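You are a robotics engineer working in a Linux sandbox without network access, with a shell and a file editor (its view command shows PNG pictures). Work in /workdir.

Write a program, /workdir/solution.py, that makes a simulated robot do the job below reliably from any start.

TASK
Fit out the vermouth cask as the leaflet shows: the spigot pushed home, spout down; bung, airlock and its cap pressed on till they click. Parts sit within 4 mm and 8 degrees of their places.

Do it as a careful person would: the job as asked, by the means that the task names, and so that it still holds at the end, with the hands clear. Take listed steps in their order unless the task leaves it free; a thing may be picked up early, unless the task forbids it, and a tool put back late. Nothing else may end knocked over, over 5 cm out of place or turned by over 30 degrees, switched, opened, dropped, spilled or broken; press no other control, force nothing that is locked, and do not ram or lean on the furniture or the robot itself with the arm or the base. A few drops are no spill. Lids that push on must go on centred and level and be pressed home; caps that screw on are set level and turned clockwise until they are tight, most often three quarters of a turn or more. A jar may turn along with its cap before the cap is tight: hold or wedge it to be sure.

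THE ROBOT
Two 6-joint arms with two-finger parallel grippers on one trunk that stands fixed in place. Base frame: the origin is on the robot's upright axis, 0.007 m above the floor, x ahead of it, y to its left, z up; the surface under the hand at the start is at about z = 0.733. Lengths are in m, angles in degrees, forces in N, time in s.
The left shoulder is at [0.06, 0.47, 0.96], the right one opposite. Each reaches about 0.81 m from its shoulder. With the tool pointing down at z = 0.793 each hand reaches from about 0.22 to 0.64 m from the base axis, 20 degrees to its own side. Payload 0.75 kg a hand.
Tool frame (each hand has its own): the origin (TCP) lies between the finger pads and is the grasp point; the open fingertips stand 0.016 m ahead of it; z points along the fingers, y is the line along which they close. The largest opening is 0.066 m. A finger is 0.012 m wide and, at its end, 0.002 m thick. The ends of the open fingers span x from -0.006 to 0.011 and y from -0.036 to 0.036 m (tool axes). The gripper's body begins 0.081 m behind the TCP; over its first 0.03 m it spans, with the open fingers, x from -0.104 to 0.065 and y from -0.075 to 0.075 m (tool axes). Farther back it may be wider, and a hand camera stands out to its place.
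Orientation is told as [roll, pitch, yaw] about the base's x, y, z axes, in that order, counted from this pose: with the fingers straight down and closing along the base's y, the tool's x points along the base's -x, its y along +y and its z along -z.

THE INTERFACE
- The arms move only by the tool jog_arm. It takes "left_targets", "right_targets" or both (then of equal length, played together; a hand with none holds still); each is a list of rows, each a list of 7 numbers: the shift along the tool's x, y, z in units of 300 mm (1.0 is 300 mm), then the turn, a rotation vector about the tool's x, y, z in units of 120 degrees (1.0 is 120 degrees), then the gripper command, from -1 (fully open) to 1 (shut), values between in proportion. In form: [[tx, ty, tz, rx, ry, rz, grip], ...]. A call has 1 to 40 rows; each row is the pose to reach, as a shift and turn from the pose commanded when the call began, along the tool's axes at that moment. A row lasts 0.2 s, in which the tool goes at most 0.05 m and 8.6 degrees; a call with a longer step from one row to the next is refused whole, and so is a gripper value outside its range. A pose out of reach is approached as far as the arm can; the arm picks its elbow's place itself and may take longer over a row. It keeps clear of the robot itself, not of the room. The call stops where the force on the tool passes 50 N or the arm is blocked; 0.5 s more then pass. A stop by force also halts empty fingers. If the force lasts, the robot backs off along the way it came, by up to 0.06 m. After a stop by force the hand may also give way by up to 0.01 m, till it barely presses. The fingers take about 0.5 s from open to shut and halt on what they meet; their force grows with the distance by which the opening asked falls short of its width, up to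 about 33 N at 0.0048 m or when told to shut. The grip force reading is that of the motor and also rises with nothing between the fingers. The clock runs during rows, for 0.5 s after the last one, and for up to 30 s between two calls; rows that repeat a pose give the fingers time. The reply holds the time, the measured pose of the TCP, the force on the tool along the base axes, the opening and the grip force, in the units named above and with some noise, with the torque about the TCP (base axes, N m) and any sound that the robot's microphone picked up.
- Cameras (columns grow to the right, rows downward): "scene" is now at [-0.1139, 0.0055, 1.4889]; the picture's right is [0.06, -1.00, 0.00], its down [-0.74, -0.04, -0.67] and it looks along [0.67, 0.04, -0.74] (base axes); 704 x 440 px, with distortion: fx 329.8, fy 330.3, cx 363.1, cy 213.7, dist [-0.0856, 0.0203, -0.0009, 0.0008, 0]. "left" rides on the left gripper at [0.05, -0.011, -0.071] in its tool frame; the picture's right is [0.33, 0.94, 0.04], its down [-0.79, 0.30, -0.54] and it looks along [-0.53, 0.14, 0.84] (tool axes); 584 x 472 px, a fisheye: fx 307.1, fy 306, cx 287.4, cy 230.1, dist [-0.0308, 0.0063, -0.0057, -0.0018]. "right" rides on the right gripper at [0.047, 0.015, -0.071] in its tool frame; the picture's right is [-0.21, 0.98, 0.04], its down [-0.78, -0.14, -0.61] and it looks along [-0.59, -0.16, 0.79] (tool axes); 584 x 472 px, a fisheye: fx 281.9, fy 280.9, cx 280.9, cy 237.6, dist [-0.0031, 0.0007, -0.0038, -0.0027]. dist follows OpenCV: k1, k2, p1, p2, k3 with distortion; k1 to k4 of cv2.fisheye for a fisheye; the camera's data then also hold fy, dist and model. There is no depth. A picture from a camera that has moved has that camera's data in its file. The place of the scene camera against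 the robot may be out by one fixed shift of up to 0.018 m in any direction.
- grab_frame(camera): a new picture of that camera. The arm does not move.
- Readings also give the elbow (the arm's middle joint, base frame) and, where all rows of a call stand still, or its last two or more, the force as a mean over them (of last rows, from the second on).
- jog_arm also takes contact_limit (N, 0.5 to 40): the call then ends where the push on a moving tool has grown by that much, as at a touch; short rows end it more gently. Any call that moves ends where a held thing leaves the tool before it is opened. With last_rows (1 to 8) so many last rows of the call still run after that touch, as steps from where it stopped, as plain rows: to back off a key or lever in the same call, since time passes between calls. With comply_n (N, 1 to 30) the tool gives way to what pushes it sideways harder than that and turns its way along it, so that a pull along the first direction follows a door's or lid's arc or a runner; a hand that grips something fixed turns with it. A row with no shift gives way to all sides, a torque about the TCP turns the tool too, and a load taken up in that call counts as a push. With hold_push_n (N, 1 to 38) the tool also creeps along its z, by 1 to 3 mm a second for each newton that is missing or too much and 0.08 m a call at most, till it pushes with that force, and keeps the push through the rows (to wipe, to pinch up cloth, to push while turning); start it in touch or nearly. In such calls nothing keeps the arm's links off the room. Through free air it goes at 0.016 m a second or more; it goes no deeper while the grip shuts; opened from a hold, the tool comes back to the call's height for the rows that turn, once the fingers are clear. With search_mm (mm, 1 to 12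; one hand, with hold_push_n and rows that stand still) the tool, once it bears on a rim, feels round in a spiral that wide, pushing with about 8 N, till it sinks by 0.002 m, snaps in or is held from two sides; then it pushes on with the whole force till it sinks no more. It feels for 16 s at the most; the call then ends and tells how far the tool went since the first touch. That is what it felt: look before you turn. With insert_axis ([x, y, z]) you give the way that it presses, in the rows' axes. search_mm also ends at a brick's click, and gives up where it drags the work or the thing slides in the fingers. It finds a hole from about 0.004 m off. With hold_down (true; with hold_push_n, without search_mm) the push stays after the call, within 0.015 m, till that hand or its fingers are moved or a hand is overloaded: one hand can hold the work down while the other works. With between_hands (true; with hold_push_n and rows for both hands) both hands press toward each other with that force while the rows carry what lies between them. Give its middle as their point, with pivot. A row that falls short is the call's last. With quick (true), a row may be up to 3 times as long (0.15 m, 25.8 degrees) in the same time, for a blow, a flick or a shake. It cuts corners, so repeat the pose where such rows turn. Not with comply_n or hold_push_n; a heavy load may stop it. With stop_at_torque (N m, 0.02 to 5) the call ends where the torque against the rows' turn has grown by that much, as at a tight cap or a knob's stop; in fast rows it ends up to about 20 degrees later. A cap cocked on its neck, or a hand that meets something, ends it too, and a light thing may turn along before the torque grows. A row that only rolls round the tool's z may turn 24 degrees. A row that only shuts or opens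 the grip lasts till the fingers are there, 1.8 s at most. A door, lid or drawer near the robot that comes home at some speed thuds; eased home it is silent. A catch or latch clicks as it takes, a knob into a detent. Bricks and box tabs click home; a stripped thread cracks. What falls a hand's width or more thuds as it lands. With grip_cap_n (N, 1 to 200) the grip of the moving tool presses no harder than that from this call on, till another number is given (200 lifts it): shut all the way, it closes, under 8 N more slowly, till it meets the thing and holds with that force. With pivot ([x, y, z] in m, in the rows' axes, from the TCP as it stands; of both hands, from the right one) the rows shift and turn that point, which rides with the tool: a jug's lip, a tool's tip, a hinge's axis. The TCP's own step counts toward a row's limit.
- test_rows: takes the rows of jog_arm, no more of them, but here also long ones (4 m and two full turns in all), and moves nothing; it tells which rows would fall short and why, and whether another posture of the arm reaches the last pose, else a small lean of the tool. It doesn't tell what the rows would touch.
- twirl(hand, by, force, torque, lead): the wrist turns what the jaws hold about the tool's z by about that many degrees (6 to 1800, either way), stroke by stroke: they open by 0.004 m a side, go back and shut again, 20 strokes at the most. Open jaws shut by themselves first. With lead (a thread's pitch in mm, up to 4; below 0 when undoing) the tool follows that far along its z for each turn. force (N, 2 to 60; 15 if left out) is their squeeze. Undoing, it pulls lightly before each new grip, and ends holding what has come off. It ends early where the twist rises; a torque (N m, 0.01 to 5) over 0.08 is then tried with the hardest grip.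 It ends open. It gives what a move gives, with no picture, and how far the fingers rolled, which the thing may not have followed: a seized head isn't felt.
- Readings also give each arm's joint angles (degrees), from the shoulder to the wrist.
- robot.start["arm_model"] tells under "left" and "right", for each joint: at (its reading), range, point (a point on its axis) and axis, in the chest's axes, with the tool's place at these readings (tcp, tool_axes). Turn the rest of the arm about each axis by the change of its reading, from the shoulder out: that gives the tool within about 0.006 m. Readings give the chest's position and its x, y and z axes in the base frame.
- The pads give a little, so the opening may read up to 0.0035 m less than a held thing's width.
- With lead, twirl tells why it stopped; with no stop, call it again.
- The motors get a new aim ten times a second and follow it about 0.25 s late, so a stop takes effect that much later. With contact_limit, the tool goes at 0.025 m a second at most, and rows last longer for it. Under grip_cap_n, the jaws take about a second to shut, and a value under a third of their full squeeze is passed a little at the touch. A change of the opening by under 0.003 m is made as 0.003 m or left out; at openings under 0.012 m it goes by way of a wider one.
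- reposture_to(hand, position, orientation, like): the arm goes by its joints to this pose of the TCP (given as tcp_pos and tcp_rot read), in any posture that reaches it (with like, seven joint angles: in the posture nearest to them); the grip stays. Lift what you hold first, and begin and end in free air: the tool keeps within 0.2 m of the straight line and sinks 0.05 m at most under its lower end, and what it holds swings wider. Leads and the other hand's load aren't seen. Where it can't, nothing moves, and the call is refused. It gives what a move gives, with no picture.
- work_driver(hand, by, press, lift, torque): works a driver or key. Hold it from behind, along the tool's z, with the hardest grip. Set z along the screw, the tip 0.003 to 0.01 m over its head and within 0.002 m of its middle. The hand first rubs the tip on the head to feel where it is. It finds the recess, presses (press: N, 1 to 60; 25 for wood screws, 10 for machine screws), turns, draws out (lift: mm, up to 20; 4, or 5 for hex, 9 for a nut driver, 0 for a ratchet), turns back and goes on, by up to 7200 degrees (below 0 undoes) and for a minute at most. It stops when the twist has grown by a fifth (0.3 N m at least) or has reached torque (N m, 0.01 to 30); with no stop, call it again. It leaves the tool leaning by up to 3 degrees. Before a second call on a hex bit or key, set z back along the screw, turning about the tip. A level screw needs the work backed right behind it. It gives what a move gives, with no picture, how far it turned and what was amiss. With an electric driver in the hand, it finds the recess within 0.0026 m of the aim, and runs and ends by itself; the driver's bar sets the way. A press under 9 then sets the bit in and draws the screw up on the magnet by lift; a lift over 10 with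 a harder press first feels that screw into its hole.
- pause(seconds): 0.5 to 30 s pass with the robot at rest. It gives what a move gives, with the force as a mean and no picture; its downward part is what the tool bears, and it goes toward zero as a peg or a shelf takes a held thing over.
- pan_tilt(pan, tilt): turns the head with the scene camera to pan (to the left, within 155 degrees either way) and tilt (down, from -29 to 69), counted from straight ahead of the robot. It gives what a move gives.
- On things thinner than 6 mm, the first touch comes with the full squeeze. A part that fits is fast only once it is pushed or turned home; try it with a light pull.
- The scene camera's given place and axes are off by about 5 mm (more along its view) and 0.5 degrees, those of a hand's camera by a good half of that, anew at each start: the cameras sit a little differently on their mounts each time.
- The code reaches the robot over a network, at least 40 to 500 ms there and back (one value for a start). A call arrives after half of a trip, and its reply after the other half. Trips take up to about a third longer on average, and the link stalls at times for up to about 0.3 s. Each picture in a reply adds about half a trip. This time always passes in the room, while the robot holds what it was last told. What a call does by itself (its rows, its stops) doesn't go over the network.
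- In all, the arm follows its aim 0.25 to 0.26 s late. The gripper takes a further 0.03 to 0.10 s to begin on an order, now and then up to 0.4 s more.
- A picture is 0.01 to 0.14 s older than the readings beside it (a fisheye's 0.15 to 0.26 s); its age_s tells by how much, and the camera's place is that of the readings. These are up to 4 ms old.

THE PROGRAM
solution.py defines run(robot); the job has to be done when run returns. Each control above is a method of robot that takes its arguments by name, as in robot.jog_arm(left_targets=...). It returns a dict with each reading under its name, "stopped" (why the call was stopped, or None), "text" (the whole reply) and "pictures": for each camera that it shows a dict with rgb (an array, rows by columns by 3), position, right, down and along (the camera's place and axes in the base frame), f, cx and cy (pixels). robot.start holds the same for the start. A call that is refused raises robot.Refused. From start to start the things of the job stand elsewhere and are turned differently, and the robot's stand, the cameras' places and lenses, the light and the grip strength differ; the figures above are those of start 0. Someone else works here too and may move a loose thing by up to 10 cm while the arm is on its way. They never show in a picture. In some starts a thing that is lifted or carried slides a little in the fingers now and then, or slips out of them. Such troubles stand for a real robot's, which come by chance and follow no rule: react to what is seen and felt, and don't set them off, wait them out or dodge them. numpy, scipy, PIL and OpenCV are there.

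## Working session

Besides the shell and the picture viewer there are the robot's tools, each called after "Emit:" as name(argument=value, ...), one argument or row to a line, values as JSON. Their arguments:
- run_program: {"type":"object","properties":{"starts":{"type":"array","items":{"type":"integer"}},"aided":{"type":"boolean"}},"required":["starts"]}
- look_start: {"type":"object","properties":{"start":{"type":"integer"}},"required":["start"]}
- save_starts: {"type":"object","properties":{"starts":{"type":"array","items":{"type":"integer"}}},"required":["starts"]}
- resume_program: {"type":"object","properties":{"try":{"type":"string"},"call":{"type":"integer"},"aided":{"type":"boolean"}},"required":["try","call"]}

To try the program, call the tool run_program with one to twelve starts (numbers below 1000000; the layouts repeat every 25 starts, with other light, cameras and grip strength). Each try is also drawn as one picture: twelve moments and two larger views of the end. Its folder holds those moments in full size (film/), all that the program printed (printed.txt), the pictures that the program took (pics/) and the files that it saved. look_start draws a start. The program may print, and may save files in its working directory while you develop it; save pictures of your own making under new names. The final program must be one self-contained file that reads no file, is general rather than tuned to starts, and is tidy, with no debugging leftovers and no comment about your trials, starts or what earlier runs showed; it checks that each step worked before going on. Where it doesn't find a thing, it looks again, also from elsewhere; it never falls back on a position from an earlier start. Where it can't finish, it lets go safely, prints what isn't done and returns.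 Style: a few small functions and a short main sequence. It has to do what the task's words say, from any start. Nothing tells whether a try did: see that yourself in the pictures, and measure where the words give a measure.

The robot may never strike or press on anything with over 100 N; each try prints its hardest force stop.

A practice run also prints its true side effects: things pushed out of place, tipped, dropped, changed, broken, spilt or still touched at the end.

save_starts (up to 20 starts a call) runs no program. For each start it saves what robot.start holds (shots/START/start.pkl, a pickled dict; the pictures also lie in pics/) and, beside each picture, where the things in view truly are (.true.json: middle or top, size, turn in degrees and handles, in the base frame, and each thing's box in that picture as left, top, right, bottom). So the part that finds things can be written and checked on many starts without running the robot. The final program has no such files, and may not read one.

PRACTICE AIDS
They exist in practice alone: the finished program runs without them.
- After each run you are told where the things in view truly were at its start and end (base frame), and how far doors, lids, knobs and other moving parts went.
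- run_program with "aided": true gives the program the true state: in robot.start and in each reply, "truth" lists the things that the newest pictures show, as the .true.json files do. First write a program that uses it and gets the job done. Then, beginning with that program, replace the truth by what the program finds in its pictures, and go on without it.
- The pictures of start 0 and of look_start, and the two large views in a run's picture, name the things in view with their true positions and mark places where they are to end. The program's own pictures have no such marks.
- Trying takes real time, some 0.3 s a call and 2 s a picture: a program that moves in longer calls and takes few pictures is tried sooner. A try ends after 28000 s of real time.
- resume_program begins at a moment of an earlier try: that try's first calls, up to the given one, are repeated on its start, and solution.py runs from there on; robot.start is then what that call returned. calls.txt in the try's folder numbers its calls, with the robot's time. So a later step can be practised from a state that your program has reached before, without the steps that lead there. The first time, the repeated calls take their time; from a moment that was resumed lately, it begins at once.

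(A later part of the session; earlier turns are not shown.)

Emit:
run_program(
  starts=[513,521,523,711,714,704,708,709,719,724,715,722],
  aided=true,
)

```text
start 513: the program ran to its end; ended at 964 s after 427 calls; force stops 0; side effects: none; picture: runs/043_start513/film.png
truly, at the start (base frame, m): vermouth cask middle [0.426, 0.184, 0.838], turned -95.0 degrees; wooden spigot middle [0.498, 0.353, 0.75], turned 73.0 degrees; spigot handle middle [0.559, -0.174, 0.757], turned 12.0 degrees; copper drip cup middle [0.25, 0.43, 0.75], turned -131.0 degrees; airlock float middle [0.614, 0.116, 0.763], turned -139.0 degrees; bored bung middle [0.441, 0.012, 0.75], turned -49.0 degrees; airlock body middle [0.452, -0.067, 0.756], turned 125.0 degrees; airlock cap middle [0.33, 0.02, 0.75], turned 37.0 degrees; fittings block middle [0.559, -0.051, 0.748], turned -78.0 degrees
truly, at the end (base frame, m): vermouth cask middle [0.426, 0.183, 0.838], turned -95.0 degrees; wooden spigot middle [0.355, 0.19, 0.81], turned -95.0 degrees; spigot handle middle [0.318, 0.193, 0.833], turned 86.0 degrees; copper drip cup middle [0.318, 0.193, 0.763], turned 59.0 degrees; airlock float middle [0.474, 0.18, 0.994], turned -114.0 degrees; bored bung middle [0.474, 0.179, 0.942], turned -129.0 degrees; airlock body middle [0.474, 0.179, 0.973], turned -117.0 degrees; airlock cap middle [0.474, 0.179, 1.014], turned 66.0 degrees; tap rest middle [0.444, 0.432, 0.758], turned -85.0 degrees
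Looking again, because the bung is not where it should be
All parts are fitted.
casL floL _ casL cupL > spiL > spiL hanR > bunL ! bunL > airR > floL > capL > hanL | fitted 7 | real 1768 cpu 193

start 521: the program ran to its end; ended at 682 s after 320 calls; force stops 0; side effects: none; picture: runs/043_start521/film.png
truly, at the start (base frame, m): vermouth cask middle [0.347, 0.179, 0.841], turned -88.0 degrees; wooden spigot middle [0.37, 0.505, 0.755], turned 5.0 degrees; spigot handle middle [0.573, -0.202, 0.762], turned -164.0 degrees; copper drip cup middle [0.458, 0.318, 0.755], turned 137.0 degrees; airlock float middle [0.376, -0.187, 0.768], turned 104.0 degrees; bored bung middle [0.33, 0.044, 0.755], turned -56.0 degrees; airlock body middle [0.255, -0.14, 0.761], turned -38.0 degrees; airlock cap middle [0.594, 0.071, 0.755], turned -128.0 degrees; fittings block middle [0.481, -0.045, 0.782], turned -110.0 degrees; tap rest middle [0.365, 0.353, 0.763], turned -79.0 degrees
truly, at the end (base frame, m): vermouth cask middle [0.347, 0.179, 0.841], turned -88.0 degrees; wooden spigot middle [0.277, 0.177, 0.813], turned -88.0 degrees; spigot handle middle [0.241, 0.176, 0.836], turned -89.0 degrees; copper drip cup middle [0.242, 0.175, 0.767], turned -66.0 degrees; tap rest middle [0.365, 0.353, 0.763], turned -79.0 degrees; leaflet middle [0.628, 0.376, 0.885], turned -81.0 degrees
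All parts are fitted.
capL _ cupL > spiL > spiL hanR > bunL > airR > floR > capL > hanL | fitted 7 | real 1547 cpu 175

start 523: the program ran to its end; ended at 1069 s after 489 calls; force stops 0; side effects: none; picture: runs/043_start523/film.png
truly, at the start (base frame, m): vermouth cask middle [0.462, 0.053, 0.838], turned -91.0 degrees; wooden spigot middle [0.566, 0.146, 0.764], turned 97.0 degrees; spigot handle middle [0.448, -0.117, 0.763], turned 94.0 degrees; copper drip cup middle [0.503, -0.073, 0.757], turned -63.0 degrees; airlock float middle [0.374, -0.32, 0.768], turned 31.0 degrees; bored bung middle [0.389, -0.173, 0.756], turned -1.0 degrees; airlock body middle [0.637, -0.082, 0.762], turned 133.0 degrees; airlock cap middle [0.33, 0.171, 0.756], turned 48.0 degrees; fittings block middle [0.526, -0.218, 0.754], turned -84.0 degrees; tap rest middle [0.523, 0.294, 0.763], turned -81.0 degrees; leaflet middle [0.723, 0.211, 0.871], turned -85.0 degrees
truly, at the end (base frame, m): vermouth cask middle [0.384, 0.052, 0.838], turned -91.0 degrees; wooden spigot middle [0.318, 0.053, 0.811], turned -91.0 degrees; spigot handle middle [0.283, 0.053, 0.833], turned 89.0 degrees; copper drip cup middle [0.286, 0.053, 0.768], turned -171.0 degrees; airlock float middle [0.427, 0.052, 0.981], turned 130.0 degrees; bored bung middle [0.428, 0.051, 0.933], turned -82.0 degrees; airlock body middle [0.428, 0.051, 0.962], turned -55.0 degrees; airlock cap middle [0.428, 0.051, 0.999], turned 95.0 degrees; tap rest middle [0.523, 0.294, 0.763], turned -81.0 degrees
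Looking again, because the cask is not where it should be
All parts are fitted.
casL spiL _ casL airR _ casL ! casL cupR > spiL > spiL spiL hanR > bunR > airR > floR > capL > hanL | fitted 7 | real 1881 cpu 232

start 711: the program ran to its end; ended at 1749 s after 738 calls; force stops 0; side effects: none; picture: runs/043_start711/film.png
truly, at the start (base frame, m): vermouth cask middle [0.394, 0.13, 0.833], turned -70.0 degrees; wooden spigot middle [0.411, 0.279, 0.75], turned -153.0 degrees; spigot handle middle [0.474, -0.044, 0.757], turned 176.0 degrees; copper drip cup middle [0.237, 0.408, 0.75], turned 155.0 degrees; airlock float middle [0.363, -0.057, 0.762], turned 43.0 degrees; bored bung middle [0.61, -0.171, 0.75], turned 125.0 degrees; airlock body middle [0.617, 0.165, 0.756], turned 126.0 degrees; airlock cap middle [0.406, -0.211, 0.75], turned -89.0 degrees; leaflet middle [0.524, 0.431, 0.873], turned -58.0 degrees; tap rest middle [0.311, 0.349, 0.757], turned -99.0 degrees
truly, at the end (base frame, m): vermouth cask middle [0.301, 0.143, 0.833], turned -71.0 degrees; wooden spigot middle [0.318, -0.002, 0.75], turned 12.0 degrees; spigot handle middle [0.474, -0.044, 0.757], turned 176.0 degrees; copper drip cup middle [0.237, 0.408, 0.75], turned 155.0 degrees; airlock float middle [0.363, -0.057, 0.762], turned 43.0 degrees; bored bung middle [0.61, -0.171, 0.75], turned 125.0 degrees; airlock body middle [0.617, 0.165, 0.756], turned 126.0 degrees; airlock cap middle [0.406, -0.211, 0.75], turned -89.0 degrees; tap rest middle [0.311, 0.349, 0.757], turned -99.0 degrees; leaflet middle [0.524, 0.431, 0.873], turned -58.0 degrees
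Looking again, because the cask is not where it was
Looking again, because no hand can take the cup to its seat
Looking again, because the cask was not found
Looking again, because no hand can take the cup to its seat
Looking again, because no hand can take the cup to its seat
Looking again, because no hand can take the cup to its seat
Looking again, because no hand can take the cup to its seat
Looking again, because no hand can take the cup to its seat
Looking again, because no hand can take the cup to its seat
Looking again, because no hand can take the cup to its seat
Looking again, because no hand can take the cup to its seat
Looking again, because no hand can take the cup to its seat
Not fitted: cup, spigot, handle, bung, airlock, float, cap
casL ! ! ! ! ! spiL _ ! ! ! ! ! ! ! | fitted 0 | real 2583 cpu 551

start 714: the program ran to its end; ended at 640 s after 315 calls; force stops 0; side effects: none; picture: runs/043_start714/film.png
truly, at the start (base frame, m): vermouth cask middle [0.347, 0.046, 0.837], turned 180.0 degrees; wooden spigot middle [0.385, 0.353, 0.756], turned 149.0 degrees; spigot handle middle [0.32, -0.237, 0.763], turned 3.0 degrees; copper drip cup middle [0.273, 0.309, 0.756], turned 9.0 degrees; airlock float middle [0.613, -0.064, 0.768], turned -93.0 degrees; bored bung middle [0.202, -0.276, 0.756], turned -91.0 degrees; airlock body middle [0.498, -0.016, 0.762], turned -50.0 degrees; airlock cap middle [0.295, -0.307, 0.756], turned -60.0 degrees; fittings block middle [0.419, -0.267, 0.782], turned -151.0 degrees; tap rest middle [0.486, 0.225, 0.763], turned -90.0 degrees; leaflet middle [0.684, 0.194, 0.873], turned -99.0 degrees
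truly, at the end (base frame, m): vermouth cask middle [0.347, 0.042, 0.837], turned 179.0 degrees; wooden spigot middle [0.348, 0.108, 0.811], turned 179.0 degrees; spigot handle middle [0.348, 0.143, 0.832], turned 179.0 degrees; copper drip cup middle [0.348, 0.142, 0.768], turned 149.0 degrees; airlock float middle [0.347, 0.0, 0.98], turned -53.0 degrees; bored bung middle [0.346, -0.001, 0.933], turned 106.0 degrees; airlock body middle [0.346, -0.001, 0.961], turned -130.0 degrees; airlock cap middle [0.346, -0.001, 0.999], turned 31.0 degrees; fittings block middle [0.419, -0.267, 0.782], turned -151.0 degrees; tap rest middle [0.486, 0.225, 0.763], turned -90.0 degrees
All parts are fitted.
cupL > spiL > spiL hanR _ hanL > bunR > airR > floR > capR > hanL | fitted 7 | real 1457 cpu 174

start 704: the program ran to its end; ended at 1007 s after 412 calls; force stops 0; side effects: none; picture: runs/043_start704/film.png
truly, at the start (base frame, m): vermouth cask middle [0.332, 0.129, 0.832], turned -103.0 degrees; wooden spigot middle [0.26, 0.383, 0.752], turned -178.0 degrees; spigot handle middle [0.593, -0.083, 0.758], turned 102.0 degrees; copper drip cup middle [0.314, -0.15, 0.752], turned -25.0 degrees; airlock float middle [0.263, -0.045, 0.764], turned -17.0 degrees; bored bung middle [0.473, -0.242, 0.752], turned -54.0 degrees; airlock body middle [0.324, -0.266, 0.757], turned 21.0 degrees; airlock cap middle [0.22, 0.311, 0.752], turned -38.0 degrees; fittings block middle [0.477, -0.091, 0.75], turned -52.0 degrees; tap rest middle [0.338, 0.299, 0.759], turned -136.0 degrees; leaflet middle [0.601, 0.286, 0.868], turned -81.0 degrees
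truly, at the end (base frame, m): vermouth cask middle [0.332, 0.129, 0.832], turned -103.0 degrees; wooden spigot middle [0.268, 0.144, 0.806], turned -103.0 degrees; spigot handle middle [0.235, 0.152, 0.828], turned 76.0 degrees; copper drip cup middle [0.235, 0.151, 0.763], turned 26.0 degrees; bored bung middle [0.375, 0.119, 0.927], turned -83.0 degrees; airlock body middle [0.375, 0.119, 0.956], turned -112.0 degrees; airlock cap middle [0.375, 0.119, 0.993], turned 117.0 degrees; tap rest middle [0.338, 0.299, 0.759], turned -136.0 degrees; leaflet middle [0.601, 0.286, 0.868], turned -81.0 degrees
Looking again, because the cup is not where it should be
All parts are fitted.
cupR ! cupR _ cupL > spiL > spiL hanR > hanL hanL bunR > airR > floL > capL > hanL | fitted 7 | real 1853 cpu 227

start 708: the program ran to its end; ended at 655 s after 323 calls; force stops 0; side effects: none; picture: runs/043_start708/film.png
truly, at the start (base frame, m): vermouth cask middle [0.405, 0.203, 0.84], turned -91.0 degrees; wooden spigot middle [0.507, 0.492, 0.749], turned -38.0 degrees; spigot handle middle [0.289, -0.095, 0.756], turned -59.0 degrees; copper drip cup middle [0.325, 0.411, 0.749], turned -138.0 degrees; airlock float middle [0.371, 0.069, 0.762], turned -144.0 degrees; bored bung middle [0.431, -0.207, 0.749], turned 3.0 degrees; airlock body middle [0.593, 0.025, 0.755], turned 49.0 degrees; airlock cap middle [0.366, -0.214, 0.749], turned -87.0 degrees; fittings block middle [0.497, -0.112, 0.747], turned -45.0 degrees
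truly, at the end (base frame, m): vermouth cask middle [0.405, 0.203, 0.84], turned -91.0 degrees; wooden spigot middle [0.331, 0.204, 0.811], turned -91.0 degrees; spigot handle middle [0.292, 0.205, 0.835], turned -91.0 degrees; copper drip cup middle [0.292, 0.206, 0.762], turned 110.0 degrees; airlock float middle [0.455, 0.202, 1.001], turned 148.0 degrees; bored bung middle [0.454, 0.202, 0.948], turned -153.0 degrees; airlock body middle [0.454, 0.202, 0.98], turned 82.0 degrees; airlock cap middle [0.454, 0.202, 1.022], turned 49.0 degrees; tap rest middle [0.418, 0.379, 0.757], turned -136.0 degrees
All parts are fitted.
cupL > spiL > spiL hanL > bunR _ bunL > airL > floL > capR _ capL > hanL | fitted 7 | real 1494 cpu 198

start 709: the program ran to its end; ended at 835 s after 367 calls; force stops 0; side effects: none; picture: runs/043_start709/film.png
truly, at the start (base frame, m): vermouth cask middle [0.44, 0.154, 0.836], turned -105.0 degrees; wooden spigot middle [0.545, 0.281, 0.754], turned -121.0 degrees; spigot handle middle [0.249, -0.203, 0.757], turned -159.0 degrees; copper drip cup middle [0.333, 0.412, 0.75], turned -108.0 degrees; airlock float middle [0.337, -0.005, 0.763], turned 57.0 degrees; bored bung middle [0.395, 0.008, 0.75], turned -102.0 degrees; airlock body middle [0.236, -0.066, 0.756], turned 121.0 degrees; airlock cap middle [0.547, 0.011, 0.75], turned -51.0 degrees; fittings block middle [0.494, -0.175, 0.748], turned -121.0 degrees; tap rest middle [0.495, 0.318, 0.758], turned -107.0 degrees
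truly, at the end (base frame, m): vermouth cask middle [0.44, 0.154, 0.836], turned -105.0 degrees; wooden spigot middle [0.372, 0.172, 0.808], turned -105.0 degrees; spigot handle middle [0.337, 0.181, 0.831], turned 75.0 degrees; copper drip cup middle [0.338, 0.18, 0.762], turned 91.0 degrees; airlock float middle [0.485, 0.142, 0.987], turned 99.0 degrees; bored bung middle [0.484, 0.142, 0.937], turned -165.0 degrees; airlock body middle [0.484, 0.142, 0.967], turned 96.0 degrees; airlock cap middle [0.484, 0.142, 1.006], turned 91.0 degrees; tap rest middle [0.494, 0.318, 0.758], turned -108.0 degrees
Looking again, because the cap is not where it should be
All parts are fitted.
cupL > spiL > hanR > bunL > airL > floL > capR _ capL ! capL > hanL | fitted 7 | real 1636 cpu 188

start 719: the program ran to its end; ended at 710 s after 310 calls; force stops 0; side effects: none; picture: runs/043_start719/film.png
truly, at the start (base frame, m): vermouth cask middle [0.35, 0.024, 0.833], turned -82.0 degrees; wooden spigot middle [0.454, 0.139, 0.748], turned -155.0 degrees; spigot handle middle [0.284, -0.142, 0.755], turned 63.0 degrees; copper drip cup middle [0.25, 0.198, 0.749], turned -85.0 degrees; airlock float middle [0.348, -0.085, 0.761], turned -145.0 degrees; bored bung middle [0.33, -0.191, 0.748], turned -179.0 degrees; airlock body middle [0.315, -0.255, 0.754], turned -157.0 degrees; airlock cap middle [0.464, -0.306, 0.748], turned -95.0 degrees; tap rest middle [0.375, 0.274, 0.756], turned -133.0 degrees; leaflet middle [0.602, 0.309, 0.877], turned -80.0 degrees; fittings block middle [0.476, -0.166, 0.746], turned -101.0 degrees
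truly, at the end (base frame, m): vermouth cask middle [0.35, 0.023, 0.833], turned -82.0 degrees; wooden spigot middle [0.281, 0.014, 0.805], turned -82.0 degrees; spigot handle middle [0.245, 0.01, 0.828], turned -83.0 degrees; copper drip cup middle [0.246, 0.011, 0.761], turned 84.0 degrees; airlock float middle [0.394, 0.031, 0.981], turned 174.0 degrees; bored bung middle [0.395, 0.029, 0.932], turned -88.0 degrees; airlock body middle [0.395, 0.029, 0.962], turned -106.0 degrees; airlock cap middle [0.395, 0.029, 1.001], turned -142.0 degrees; tap rest middle [0.375, 0.274, 0.756], turned -133.0 degrees; leaflet middle [0.602, 0.309, 0.877], turned -80.0 degrees
All parts are fitted.
cupL > spiL _ spiL > spiL hanR > bunR > airR > floR > capR > hanR | fitted 7 | real 1547 cpu 197

start 724: the program ran to its end; ended at 732 s after 346 calls; force stops 0; side effects: none; picture: runs/043_start724/film.png
truly, at the start (base frame, m): vermouth cask middle [0.409, 0.057, 0.838], turned -102.0 degrees; wooden spigot middle [0.374, 0.149, 0.757], turned 169.0 degrees; spigot handle middle [0.316, -0.124, 0.764], turned -13.0 degrees; copper drip cup middle [0.518, 0.236, 0.758], turned 57.0 degrees; airlock float middle [0.37, -0.1, 0.769], turned 75.0 degrees; bored bung middle [0.457, -0.062, 0.757], turned -99.0 degrees; airlock body middle [0.298, -0.28, 0.763], turned -72.0 degrees; airlock cap middle [0.407, -0.305, 0.757], turned -156.0 degrees; fittings block middle [0.428, -0.181, 0.783], turned -96.0 degrees; tap rest middle [0.422, 0.32, 0.765], turned -45.0 degrees
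truly, at the end (base frame, m): vermouth cask middle [0.409, 0.056, 0.838], turned -102.0 degrees; wooden spigot middle [0.345, 0.069, 0.812], turned -101.0 degrees; spigot handle middle [0.312, 0.076, 0.833], turned 81.0 degrees; copper drip cup middle [0.313, 0.075, 0.769], turned 82.0 degrees; airlock float middle [0.452, 0.048, 0.979], turned 124.0 degrees; bored bung middle [0.452, 0.048, 0.932], turned -109.0 degrees; airlock body middle [0.452, 0.048, 0.961], turned -110.0 degrees; airlock cap middle [0.452, 0.048, 0.998], turned -174.0 degrees; tap rest middle [0.422, 0.32, 0.765], turned -45.0 degrees; fittings block middle [0.428, -0.181, 0.783], turned -96.0 degrees
All parts are fitted.
cupL > spiL > spiL hanR > bunR > airR > floR > capR > hanL hanL | fitted 7 | real 1581 cpu 175

start 715: the program ran to its end; ended at 749 s after 347 calls; force stops 0; side effects: none; picture: runs/043_start715/film.png
truly, at the start (base frame, m): vermouth cask middle [0.406, 0.202, 0.833], turned -72.0 degrees; wooden spigot middle [0.349, 0.346, 0.752], turned -47.0 degrees; spigot handle middle [0.414, 0.095, 0.759], turned 125.0 degrees; copper drip cup middle [0.284, 0.459, 0.752], turned -103.0 degrees; airlock float middle [0.632, -0.082, 0.764], turned -140.0 degrees; bored bung middle [0.48, -0.164, 0.752], turned 180.0 degrees; airlock body middle [0.296, -0.048, 0.758], turned 174.0 degrees; airlock cap middle [0.386, -0.128, 0.752], turned -120.0 degrees; fittings block middle [0.504, -0.043, 0.75], turned -62.0 degrees
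truly, at the end (base frame, m): vermouth cask middle [0.405, 0.203, 0.833], turned -72.0 degrees; wooden spigot middle [0.343, 0.182, 0.807], turned -71.0 degrees; spigot handle middle [0.31, 0.171, 0.828], turned 105.0 degrees; copper drip cup middle [0.31, 0.171, 0.764], turned 117.0 degrees; airlock float middle [0.447, 0.215, 0.975], turned -37.0 degrees; bored bung middle [0.447, 0.216, 0.928], turned 79.0 degrees; airlock body middle [0.447, 0.216, 0.957], turned 116.0 degrees; airlock cap middle [0.447, 0.216, 0.994], turned -111.0 degrees; tap rest middle [0.415, 0.459, 0.759], turned -29.0 degrees
All parts are fitted.
cupL > spiL > spiL hanL > bunR _ bunL > airL > floR _ floL > capL > hanL | fitted 7 | real 1576 cpu 180

start 722: the program ran to its end; ended at 715 s after 350 calls; force stops 0; side effects: none; picture: runs/043_start722/film.png
truly, at the start (base frame, m): vermouth cask middle [0.481, 0.104, 0.845], turned -87.0 degrees; wooden spigot middle [0.637, 0.426, 0.759], turned -164.0 degrees; spigot handle middle [0.467, -0.001, 0.766], turned -129.0 degrees; copper drip cup middle [0.439, -0.087, 0.759], turned 122.0 degrees; airlock float middle [0.358, -0.025, 0.772], turned -179.0 degrees; bored bung middle [0.507, -0.27, 0.759], turned -176.0 degrees; airlock body middle [0.358, -0.099, 0.765], turned -100.0 degrees; airlock cap middle [0.384, 0.32, 0.759], turned 96.0 degrees; fittings block middle [0.558, -0.127, 0.757], turned -79.0 degrees
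truly, at the end (base frame, m): vermouth cask middle [0.483, 0.106, 0.845], turned -87.0 degrees; wooden spigot middle [0.413, 0.102, 0.817], turned -87.0 degrees; spigot handle middle [0.376, 0.1, 0.84], turned -87.0 degrees; copper drip cup middle [0.377, 0.1, 0.771], turned -174.0 degrees; airlock float middle [0.529, 0.107, 0.997], turned 165.0 degrees; bored bung middle [0.53, 0.108, 0.947], turned -177.0 degrees; airlock body middle [0.53, 0.108, 0.977], turned -127.0 degrees; airlock cap middle [0.53, 0.108, 1.017], turned 149.0 degrees
Looking again, because the cup is not where it should be
All parts are fitted.
cupR ! cupR > spiL > spiL hanR > bunR > airR > floL > capL > hanL | fitted 7 | real 1550 cpu 185
```

```bash
cd /workdir; wc -l src/*.py; cat src/70_scene.py
```

```text
   83 src/10_geometry.py
  134 src/20_shapes.py
   41 src/25_parts.py
  205 src/30_arm.py
  131 src/40_vision.py
  110 src/45_calibration.py
  185 src/50_finding.py
  209 src/60_planning.py
  177 src/70_scene.py
  231 src/80_skills.py
 1506 total
# --------------------------------------------------------------------------- the scene

VIEWPOINTS = np.array([  # for the left hand: place, lean about x and y, and yaw; the right hand mirrors them
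    (240, 300, 1060, 0, 15, -20), (220, 60, 1030, 0, 0, 0), (250, 120, 1050, -20, 15, 70), (420, 120, 1080, -10, 0, 50),
    (520, 260, 1080, 0, 0, -75), (500, 420, 1080, 15, -15, -150), (360, 500, 1080, -15, -25, -100),
    (280, 500, 1070, 25, 15, -10)])
PARKED = (260, 420, 1070, 0, 0, 0)
SOUGHT = {'block': (BLOCK, 'wood'), 'rest': (REST, 'dark'),
          **{name: (PARTS[name].shape, PARTS[name].colour) for name in sorted(PARTS, key='airlock'.__eq__)}}
SEEN, FAINT = .3, {'airlock': .2, 'float': .2}  # the share of its outline that a thing must show
LIMITS = np.array([9, 4, 8 * DEG, 7 * DEG])


class Scene:
    """The arms, where everything is, and which parts are fitted."""

    def __init__(self, robot):
        self.arms = [Arm(robot, 'left'), Arm(robot, 'right')]
        self.things, self.fitted, self.snapped, self.corrected, self.letdowns = {}, set(), set(), [], []
        self.table_top, self.drawn_out = None, 0

    def around(self, thing=None):
        return [PLATFORM] + [other for other in self.things.values() or [UNSEEN] if other is not thing]

    def imagine(self, names, drawn_out=0):
        """The scene as it would be with these parts fitted and the cask so far in front of its place."""
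        other, cask = copy(self), self.things['cask']
        other.things = {**self.things, 'cask': replace(cask, pose=cask.pose @ pose((self.drawn_out - drawn_out) * X))}
        for name in names:
            other.things[name] = replace(self.things[name], pose=other.seat(self.things[name]))
        return other

    def seat(self, thing):
        part = PARTS[thing.name]
        return self.things[part.host].pose @ pose(part.seat[:3, 3] * (thing.scale - 1)) @ part.seat

    def misfit(self, thing):
        """How far a part is from home: sideways, outward, in tilt and in roll."""
        off = twist(inv(nearest_alike(self.seat(thing), thing)) @ thing.pose)
        return np.array([norm(off[:2]), off[2], norm(off[3:5]), abs(off[5])])

    def in_seat(self, thing):
        part = PARTS.get(thing.name)
        return part and (np.abs(self.misfit(thing)) < [6, part.depth * thing.scale - 2, 25 * DEG, np.inf]).all()

    def is_home(self, thing):
        """Half of the limits is aimed for; a part gets more of them once it is fitted, or as it is corrected."""
        share = min(.9, .5 + .06 * self.corrected.count(thing) + .15 * (thing in self.fitted))
        return thing in self.snapped if PARTS[thing.name].snaps else (np.abs(self.misfit(thing)) < share * LIMITS).all()

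    def undone(self):
        return [name for name in PARTS if name not in self.things or not self.is_home(self.things[name])]

    def free_spots(self, thing):
        """Roomy places all over the table, well away from its edges."""
        spots = PLAN[::5, ::5].reshape(-1, 3) + self.things['table'].pose[:3, 3]
        spots = spots[overhang(spots, self.table_top) < -thing.shape.radius - 50]
        room = np.min([other.distance(spots + height * Z, 100) for other in self.around(thing) if other.name != 'table'
                       for height in (5, 50)], axis=0)
        while room.max() > thing.shape.radius + 10:
            yield spots[room.argmax()]
            room[norm(spots - spots[room.argmax()], axis=1) < 70] = 0

    def room_for_cask(self, drawn_out):
        cask = self.imagine([], drawn_out).things['cask']
        others = [thing for thing in self.things.values() if thing.name in SOUGHT and thing not in self.fitted]
        return cask.place(BOARD)[:, 0].min() > 180 and all(cask.distance(other.place(other.shape.inside)).min() > 6 for other in others)

    def hover(self, arm, viewpoint):
        x, y, z, roll, pitch, yaw = viewpoint * np.tile([1, arm.sign], 3)
        tool = pose((x, y, z), (roll * DEG, pitch * DEG, 0)) @ spin(Z, yaw * DEG) @ FINGERS_DOWN
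        if norm((tool - arm.tool)[:3, 3]) > 20:
            for posture in arm.postures(pose(np.outer(range(0, 100, 20), Z)) @ tool)[0]:
                if posture[2] > JOINT_RANGE[0, 2] and clearance(arm, posture[None], OPEN, self.around())[0] > 15:
                    return self.move(arm, posture)

    def move(self, arm, posture):
        arm.reset_aim()
        arm.follow(route(arm, posture, self.around(arm.load)))

    def travel(self, arm, posture):
        self.hover(self.arms[arm is self.arms[0]], PARKED)
        self.move(arm, posture)

    def survey(self, scatter):
        """Pictures from all over the table; with scatter, from fresh places."""
        views = []
        for arm, other in (self.arms, self.arms[::-1]):
            self.hover(other, PARKED)
            for viewpoint in VIEWPOINTS:
                self.hover(arm, viewpoint + scatter * DICE.uniform(-1, 1, 6) * [15, 30, 0, 5, 5, 15])
                if arm.grip < OPEN:
                    arm.set_grip(OPEN)
                views.append(arm.look())
        return views

    def take_stock(self, scatter=True):
        """Look over the table and find everything that is not fitted yet."""
        views = self.survey(scatter)
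        if self.things:
            self.update(self.things['cask'], find_cask(views).pose)
        else:
            self.get_bearings(views)
        cask = self.things['cask']
        self.update(cask, self.spot_cask(views))
        known = [PLATFORM, cask, self.things['leaflet'], *self.fitted]
        chart = Chart(views, cask.pose[2, 3], known)
        self.table_top = chart.find_table(cask)
        for name, (shape, colour) in SOUGHT.items():
            thing = self.things.get(name) or Thing(name, shape, np.eye(4), cask.scale)
            if thing not in known:
                best = best_views(thing, views, known)
                seated = name in self.things and self.in_seat(thing)
                met, place = self.search_seated(thing, best) if seated else search(thing, best, known, (2, 2, 1, 1, 1, 6))
                if met < 1.6 * SEEN:
                    met, place = unless_clearly((met if seated else 0, place), find(thing, colour, chart, views, known))
                if met > FAINT.get(name, SEEN):
                    self.things[name], thing.pose = thing, place
                    chart.erase(thing)
                    known.append(thing)
                elif name in PARTS:
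                    raise Setback(f'the {name} was not found')

    def get_bearings(self, views):
        """Calibrate the arms, and find the cask, the table under it and the leaflet."""
        calibrate(self.arms, views, np.geomspace(.08, .006, 10))
        spots = calibrate(self.arms, views, np.geomspace(.01, .003, 6))
        cask = find_cask(views)
        leaflet = find_leaflet(spots, views, cask)
        calibrate(self.arms, views, np.geomspace(.006, .003, 4), [cask, leaflet])
        self.things = {'cask': cask, 'leaflet': leaflet, 'table': Thing('table', TABLE, pose(cask.pose[2, 3] * Z))}

    def riders(self, host):
        """The host and the parts that it carries."""
        found = [host]
        for thing in map(self.things.get, PARTS):
            if thing and self.in_seat(thing) and self.things[PARTS[thing.name].host] in found:
                found += [thing] * all(arm.load is not thing for arm in self.arms)
        return found

    def update(self, host, place):
        change = place @ inv(host.pose)
        for thing in self.riders(host):
            thing.pose = change @ thing.pose

    def spot_cask(self, views, least=SEEN):
        """The pose of the cask in the views; its last one if they show too little of it."""
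        cask, table = self.things['cask'], self.things['table'].pose
        level = table @ nudge(twist(inv(table) @ cask.pose) * [1, 1, 0, 0, 0, 1])
        met, place = search(replace(cask, pose=level), views, self.around(), (3, 3, .4, .2, .2, 1), tries=6)
        if met < least and sum(len(scan_edges(cask, view, self.around(), table)[0]) for view in views) > 30:
            raise Setback('the cask is not where it was')
        return place if met > .45 else cask.pose

    def search_seated(self, thing, views):
        """Search for a part in its seat, where it is mostly right home but may have been jolted."""
        sight = views, [other for other in self.around() if other not in self.riders(thing)]
        met, place = unless_clearly(search(thing, *sight, (1, 1, 2, 1.5, 1.5, 15), thing.pose, 12),
                                    search(thing, *sight, (3, 3, 4, 10, 10, 35), thing.pose, 30 * (thing.shape.turns < ROUND) + 2))
        off = twist(inv(self.seat(thing)) @ place)
        sunk = replace(thing, pose=self.seat(thing) @ nudge(off * [.5, .5, 0, 0, 0, 1]))
        return unless_clearly(search(sunk, *sight, (1, 1, .3, .7, .7, 3), sunk.pose, 6), (met * (off[2] > -2), place))

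    def watch(self, view, thing):
        """Bring the pose of a part up to date, in the hand, in its seat or on the table."""
        if thing is view.arm.load:
            met, place = search_held(thing, view, self.around())
        elif self.in_seat(thing):
            met, place = self.search_seated(thing, [view])
        else:
            met, place = search_lying(thing, [view], self.around(), self.things['table'].pose[2, 3], (6, 6, 1, 1.5, 1.5, 8))
        if met < FAINT.get(thing.name, SEEN):
            self.fitted.discard(thing)
            raise Setback(f'the {thing.name} is not where it should be')
        self.update(thing, place)
        if thing is view.arm.load:
            view.arm.grasp = inv(view.arm.tool) @ place
```

```bash
cd /workdir; cat src/80_skills.py
```

```text
# ----------------------------------------------------------------------------- handling

def inspect(scene, arm, thing):
    """Look at a part at the cask, and at what it sits on unless that is fast."""
    view = arm.look()
    scene.update(scene.things['cask'], scene.spot_cask([view]))
    if thing.name == 'handle':
        scene.watch(view, scene.things['spigot'])
    scene.watch(view, thing)


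def visit(scene, thing, stop):
    """Bring the open hand up to a part, and look at it from there."""
    stop.arm.set_grip(stop.width + PLAY)
    scene.travel(stop.arm, stop.backed_off)
    if scene.in_seat(thing):
        return inspect(scene, stop.arm, thing)
    view = stop.arm.look()
    scene.spot_cask([view], least=.2)
    scene.watch(view, thing)


def take(scene, thing, stop):
    arm, tool = stop.arm, thing.pose @ stop.tool
    scene.fitted.discard(thing)
    arm.line(tool @ pose(-25 * Z))
    arm.settle(tool)
    if norm((arm.tool - tool)[:3, 3]) < 5:
        arm.set_grip(0)
    if not stop.width / 2 < arm.width < stop.width + 4:
        let_go(arm)
        raise Setback(f'the {arm.side} hand missed the {thing.name}')
    arm.load, arm.grasp, arm.heard_click = thing, inv(arm.tool) @ thing.pose, False


def let_go(arm):
    arm.load = None
    arm.set_grip(arm.width + 4.5)
    arm.set_grip(arm.width + PLAY - 3)
    arm.line(arm.tool @ pose(-BACK_OFF * Z), 8)


def hold_at(arm, place):
    """The tool pose that brings the arm's load to a place."""
    return nearest_alike(place, arm.load) @ inv(arm.grasp)


def set_down(scene, thing, stop):
    arm = stop.arm
    scene.travel(arm, stop.lifted)
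    with suppress(Setback):
        scene.watch(arm.look(), thing)
    arm.settle(hold_at(arm, pose(5 * Z) @ stop.place))
    arm.line(hold_at(arm, pose(-1 * Z) @ stop.place), 2)
    let_go(arm)
    scene.watch(arm.look(), thing)


def insert(scene, thing, stop):
    """Line a held part up with its seat by sight, ease it in and take it home."""
    arm, part, roll = stop.arm, PARTS[thing.name], inv(scene.seat(thing)) @ stop.place
    mouth = part.depth * thing.scale
    scene.travel(arm, stop.lifted)
    inspect(scene, arm, thing)
    for aside in (0 * X, 0 * X, 0 * X, X, Y, -X, -Y):
        arm.line(hold_at(arm, scene.seat(thing) @ roll @ pose(aside + (mouth + 7) * Z)), 5)
        inspect(scene, arm, thing)
        arm.settle(hold_at(arm, scene.seat(thing) @ roll @ pose(aside + (mouth + 3) * Z)))
        arm.line(hold_at(arm, scene.seat(thing) @ roll @ pose(aside + max(mouth - 8, 1) * Z)), 2)
        if part.snaps and not scene.in_seat(thing):
            arm.push(-8 * Z, arm.grasp[:3, 3])
        inspect(scene, arm, thing)
        if scene.in_seat(thing):
            return push_home(scene, arm, scene.seat(thing) @ roll)
        if part.host in scene.undone():
            break
    raise Setback(f'the {thing.name} does not go in')


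def press(scene, arm, thing, point):
    """With a point of the tool, bear down on a part until it clicks or the fingers slide; let go and check it."""
    with suppress(Setback):
        for force in range(6, 45, 6):
            if not arm.heard_click and apply(arm.tool_at(arm.goal) - arm.tool, point)[2] < 5:
                arm.push(-force * Z, point)
        arm.push(0 * Z)
    let_go(arm)
    if arm.heard_click:
        scene.snapped.add(thing)
    inspect(scene, arm, thing)
    if thing in scene.snapped:
        thing.pose = scene.seat(thing)


def press_on_top(scene, arm, thing):
    """Press a part on with the fingertips, which does not depend on the strength of the grip."""
    tip = min(FINGER[:4] * [1, 0, 1], key=lambda corner: apply(arm.tool, corner)[2])
    tool = pose(thing.place(thing.shape.corners.max(0) * Z) - apply(arm.tool, tip)) @ arm.tool
    arm.line(pose(12 * Z) @ tool)
    arm.set_grip(18 * thing.scale)
    arm.settle(pose(4 * Z) @ tool)
    arm.heard_click = False
    arm.line(tool, 2)
    press(scene, arm, thing, tip)


def push_home(scene, arm, place):
    """Slide the load to its place, press it on if it is of that kind, let go and check it.

    The spigot shifts easily, so the handle serves to push it home once more."""
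    thing, spigot = arm.load, scene.things['spigot']
    if PARTS[thing.name].snaps:
        arm.line(hold_at(arm, place), 3)
        return press(scene, arm, thing, arm.grasp[:3, 3])
    place = place @ pose((-1.5 if thing is spigot else 1) * Z)
    arm.line(hold_at(arm, place), 3)
    if thing.name == 'handle':
        place = scene.seat(spigot) @ pose((-1.5, 0, -1.5)) @ inv(spigot.pose) @ place
        arm.line(hold_at(arm, place), 2)
        spigot.pose = scene.seat(spigot)
    arm.settle(hold_at(arm, place), 2)
    let_go(arm)
    inspect(scene, arm, thing)


def carry(scene, thing, start, end, to_seat=False):
    """Take a part to its seat or to a place on the table; if that fails, put it back."""
    arm = start.arm
    try:
        visit(scene, thing, start)
        take(scene, thing, start)
        arm.line(pose(LIFT * Z) @ arm.tool)
        (insert if to_seat else set_down)(scene, thing, end)
    except Setback:
        scene.letdowns.append((thing, start.tool))
        if arm.load and arm.width > start.width / 2 and not scene.in_seat(thing):
            set_down(scene, thing, start)
        raise


def correct(scene, thing):
    """Set right a part that is in its seat but not home; the spigot is taken by the handle once that is in."""
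    held = scene.riders(thing)[-1] if thing.name == 'spigot' else thing
    start, end = plan_shift(scene, held, scene.seat(held), PARTS[held.name].snaps)
    aim = inv(scene.seat(held)) @ end.place
    visit(scene, held, start)
    if not scene.is_home(thing):
        scene.corrected.append(thing)
        if thing.name in ('bung', 'cap') and (scene.misfit(thing) < .7 * LIMITS).all() and scene.corrected.count(thing) % 2:
            return press_on_top(scene, start.arm, thing)
        take(scene, held, start)
        scene.watch(start.arm.look(), held)
        push_home(scene, start.arm, scene.seat(held) @ aim)


def slide_cask(scene, drawn_out):
    """By its collar, slide the bare cask to so far in front of its place."""
    cask = scene.things['cask']
    if drawn_out != scene.drawn_out and scene.room_for_cask(drawn_out):
        start, end = plan_shift(scene, cask, scene.imagine([], drawn_out).things['cask'].pose)
        visit(scene, cask, start)
        take(scene, cask, start)
        scene.drawn_out = drawn_out
        end.arm.line(pose(2 * Z) @ end.arm.tool)
        end.arm.line(hold_at(end.arm, pose(2 * Z) @ end.place), 3)
        end.arm.settle(hold_at(end.arm, end.place))
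        let_go(end.arm)
        scene.update(cask, scene.spot_cask([end.arm.look()]))


# ----------------------------------------------------------------------------- the job

def fit_parts(scene):
    """Work on the first part that is not home, until all are."""
    for _ in range(30):
        if not scene.undone():
            return
        thing = scene.things[scene.undone()[0]]
        if scene.in_seat(thing):
            correct(scene, thing)
        else:
            carry(scene, thing, *plan_carry(scene, thing))
        scene.fitted.update(scene.things[name] for name in PARTS if name not in scene.undone())
    raise Setback('the parts do not stay home')


def bring_out(scene):
    """Move parts into the open that the fitted cask would hem in; if need be, draw it forward meanwhile."""
    for count, name in enumerate(PARTS):
        thing, later = scene.things[name], scene.imagine(list(PARTS)[:count])
        cost = ease_of_taking(later, thing, 1)[0]
        if cost > 6:
            costs = {way: ease_of_taking(scene.imagine([], way), thing, 3)[0] + 2 * bool(way) + way / 20
                     for way in range(0, 91, 15) if not way or scene.room_for_cask(way)}
            if min(costs.values()) < cost - 1:
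                slide_cask(scene, min(costs, key=costs.get))
                if leg := plan_aside(scene, thing, later):
                    carry(scene, thing, *leg)
    slide_cask(scene, 0)


def assemble(scene):
    handle = scene.things['handle']
    if not scene.fitted:
        bring_out(scene)
    fit_parts(scene)
    visit(scene, handle, plan_shift(scene, handle, handle.pose)[0])
    fit_parts(scene)


def clear_hands(scene):
    for arm in scene.arms:
        with suppress(Setback):
            holding, arm.load = arm.load and arm.width > 3, None
            if holding:
                let_go(arm)
            scene.hover(arm, PARKED)


def run(robot):
    scene = Scene(robot)
    for attempt in range(12):
        try:
            scene.take_stock(scatter=attempt > 0)
            assemble(scene)
            break
        except Setback as reason:
            print('Looking again, because', reason)
        finally:
            clear_hands(scene)
    print('Not fitted: ' + ', '.join(scene.undone()) if scene.undone() else 'All parts are fitted.')
```

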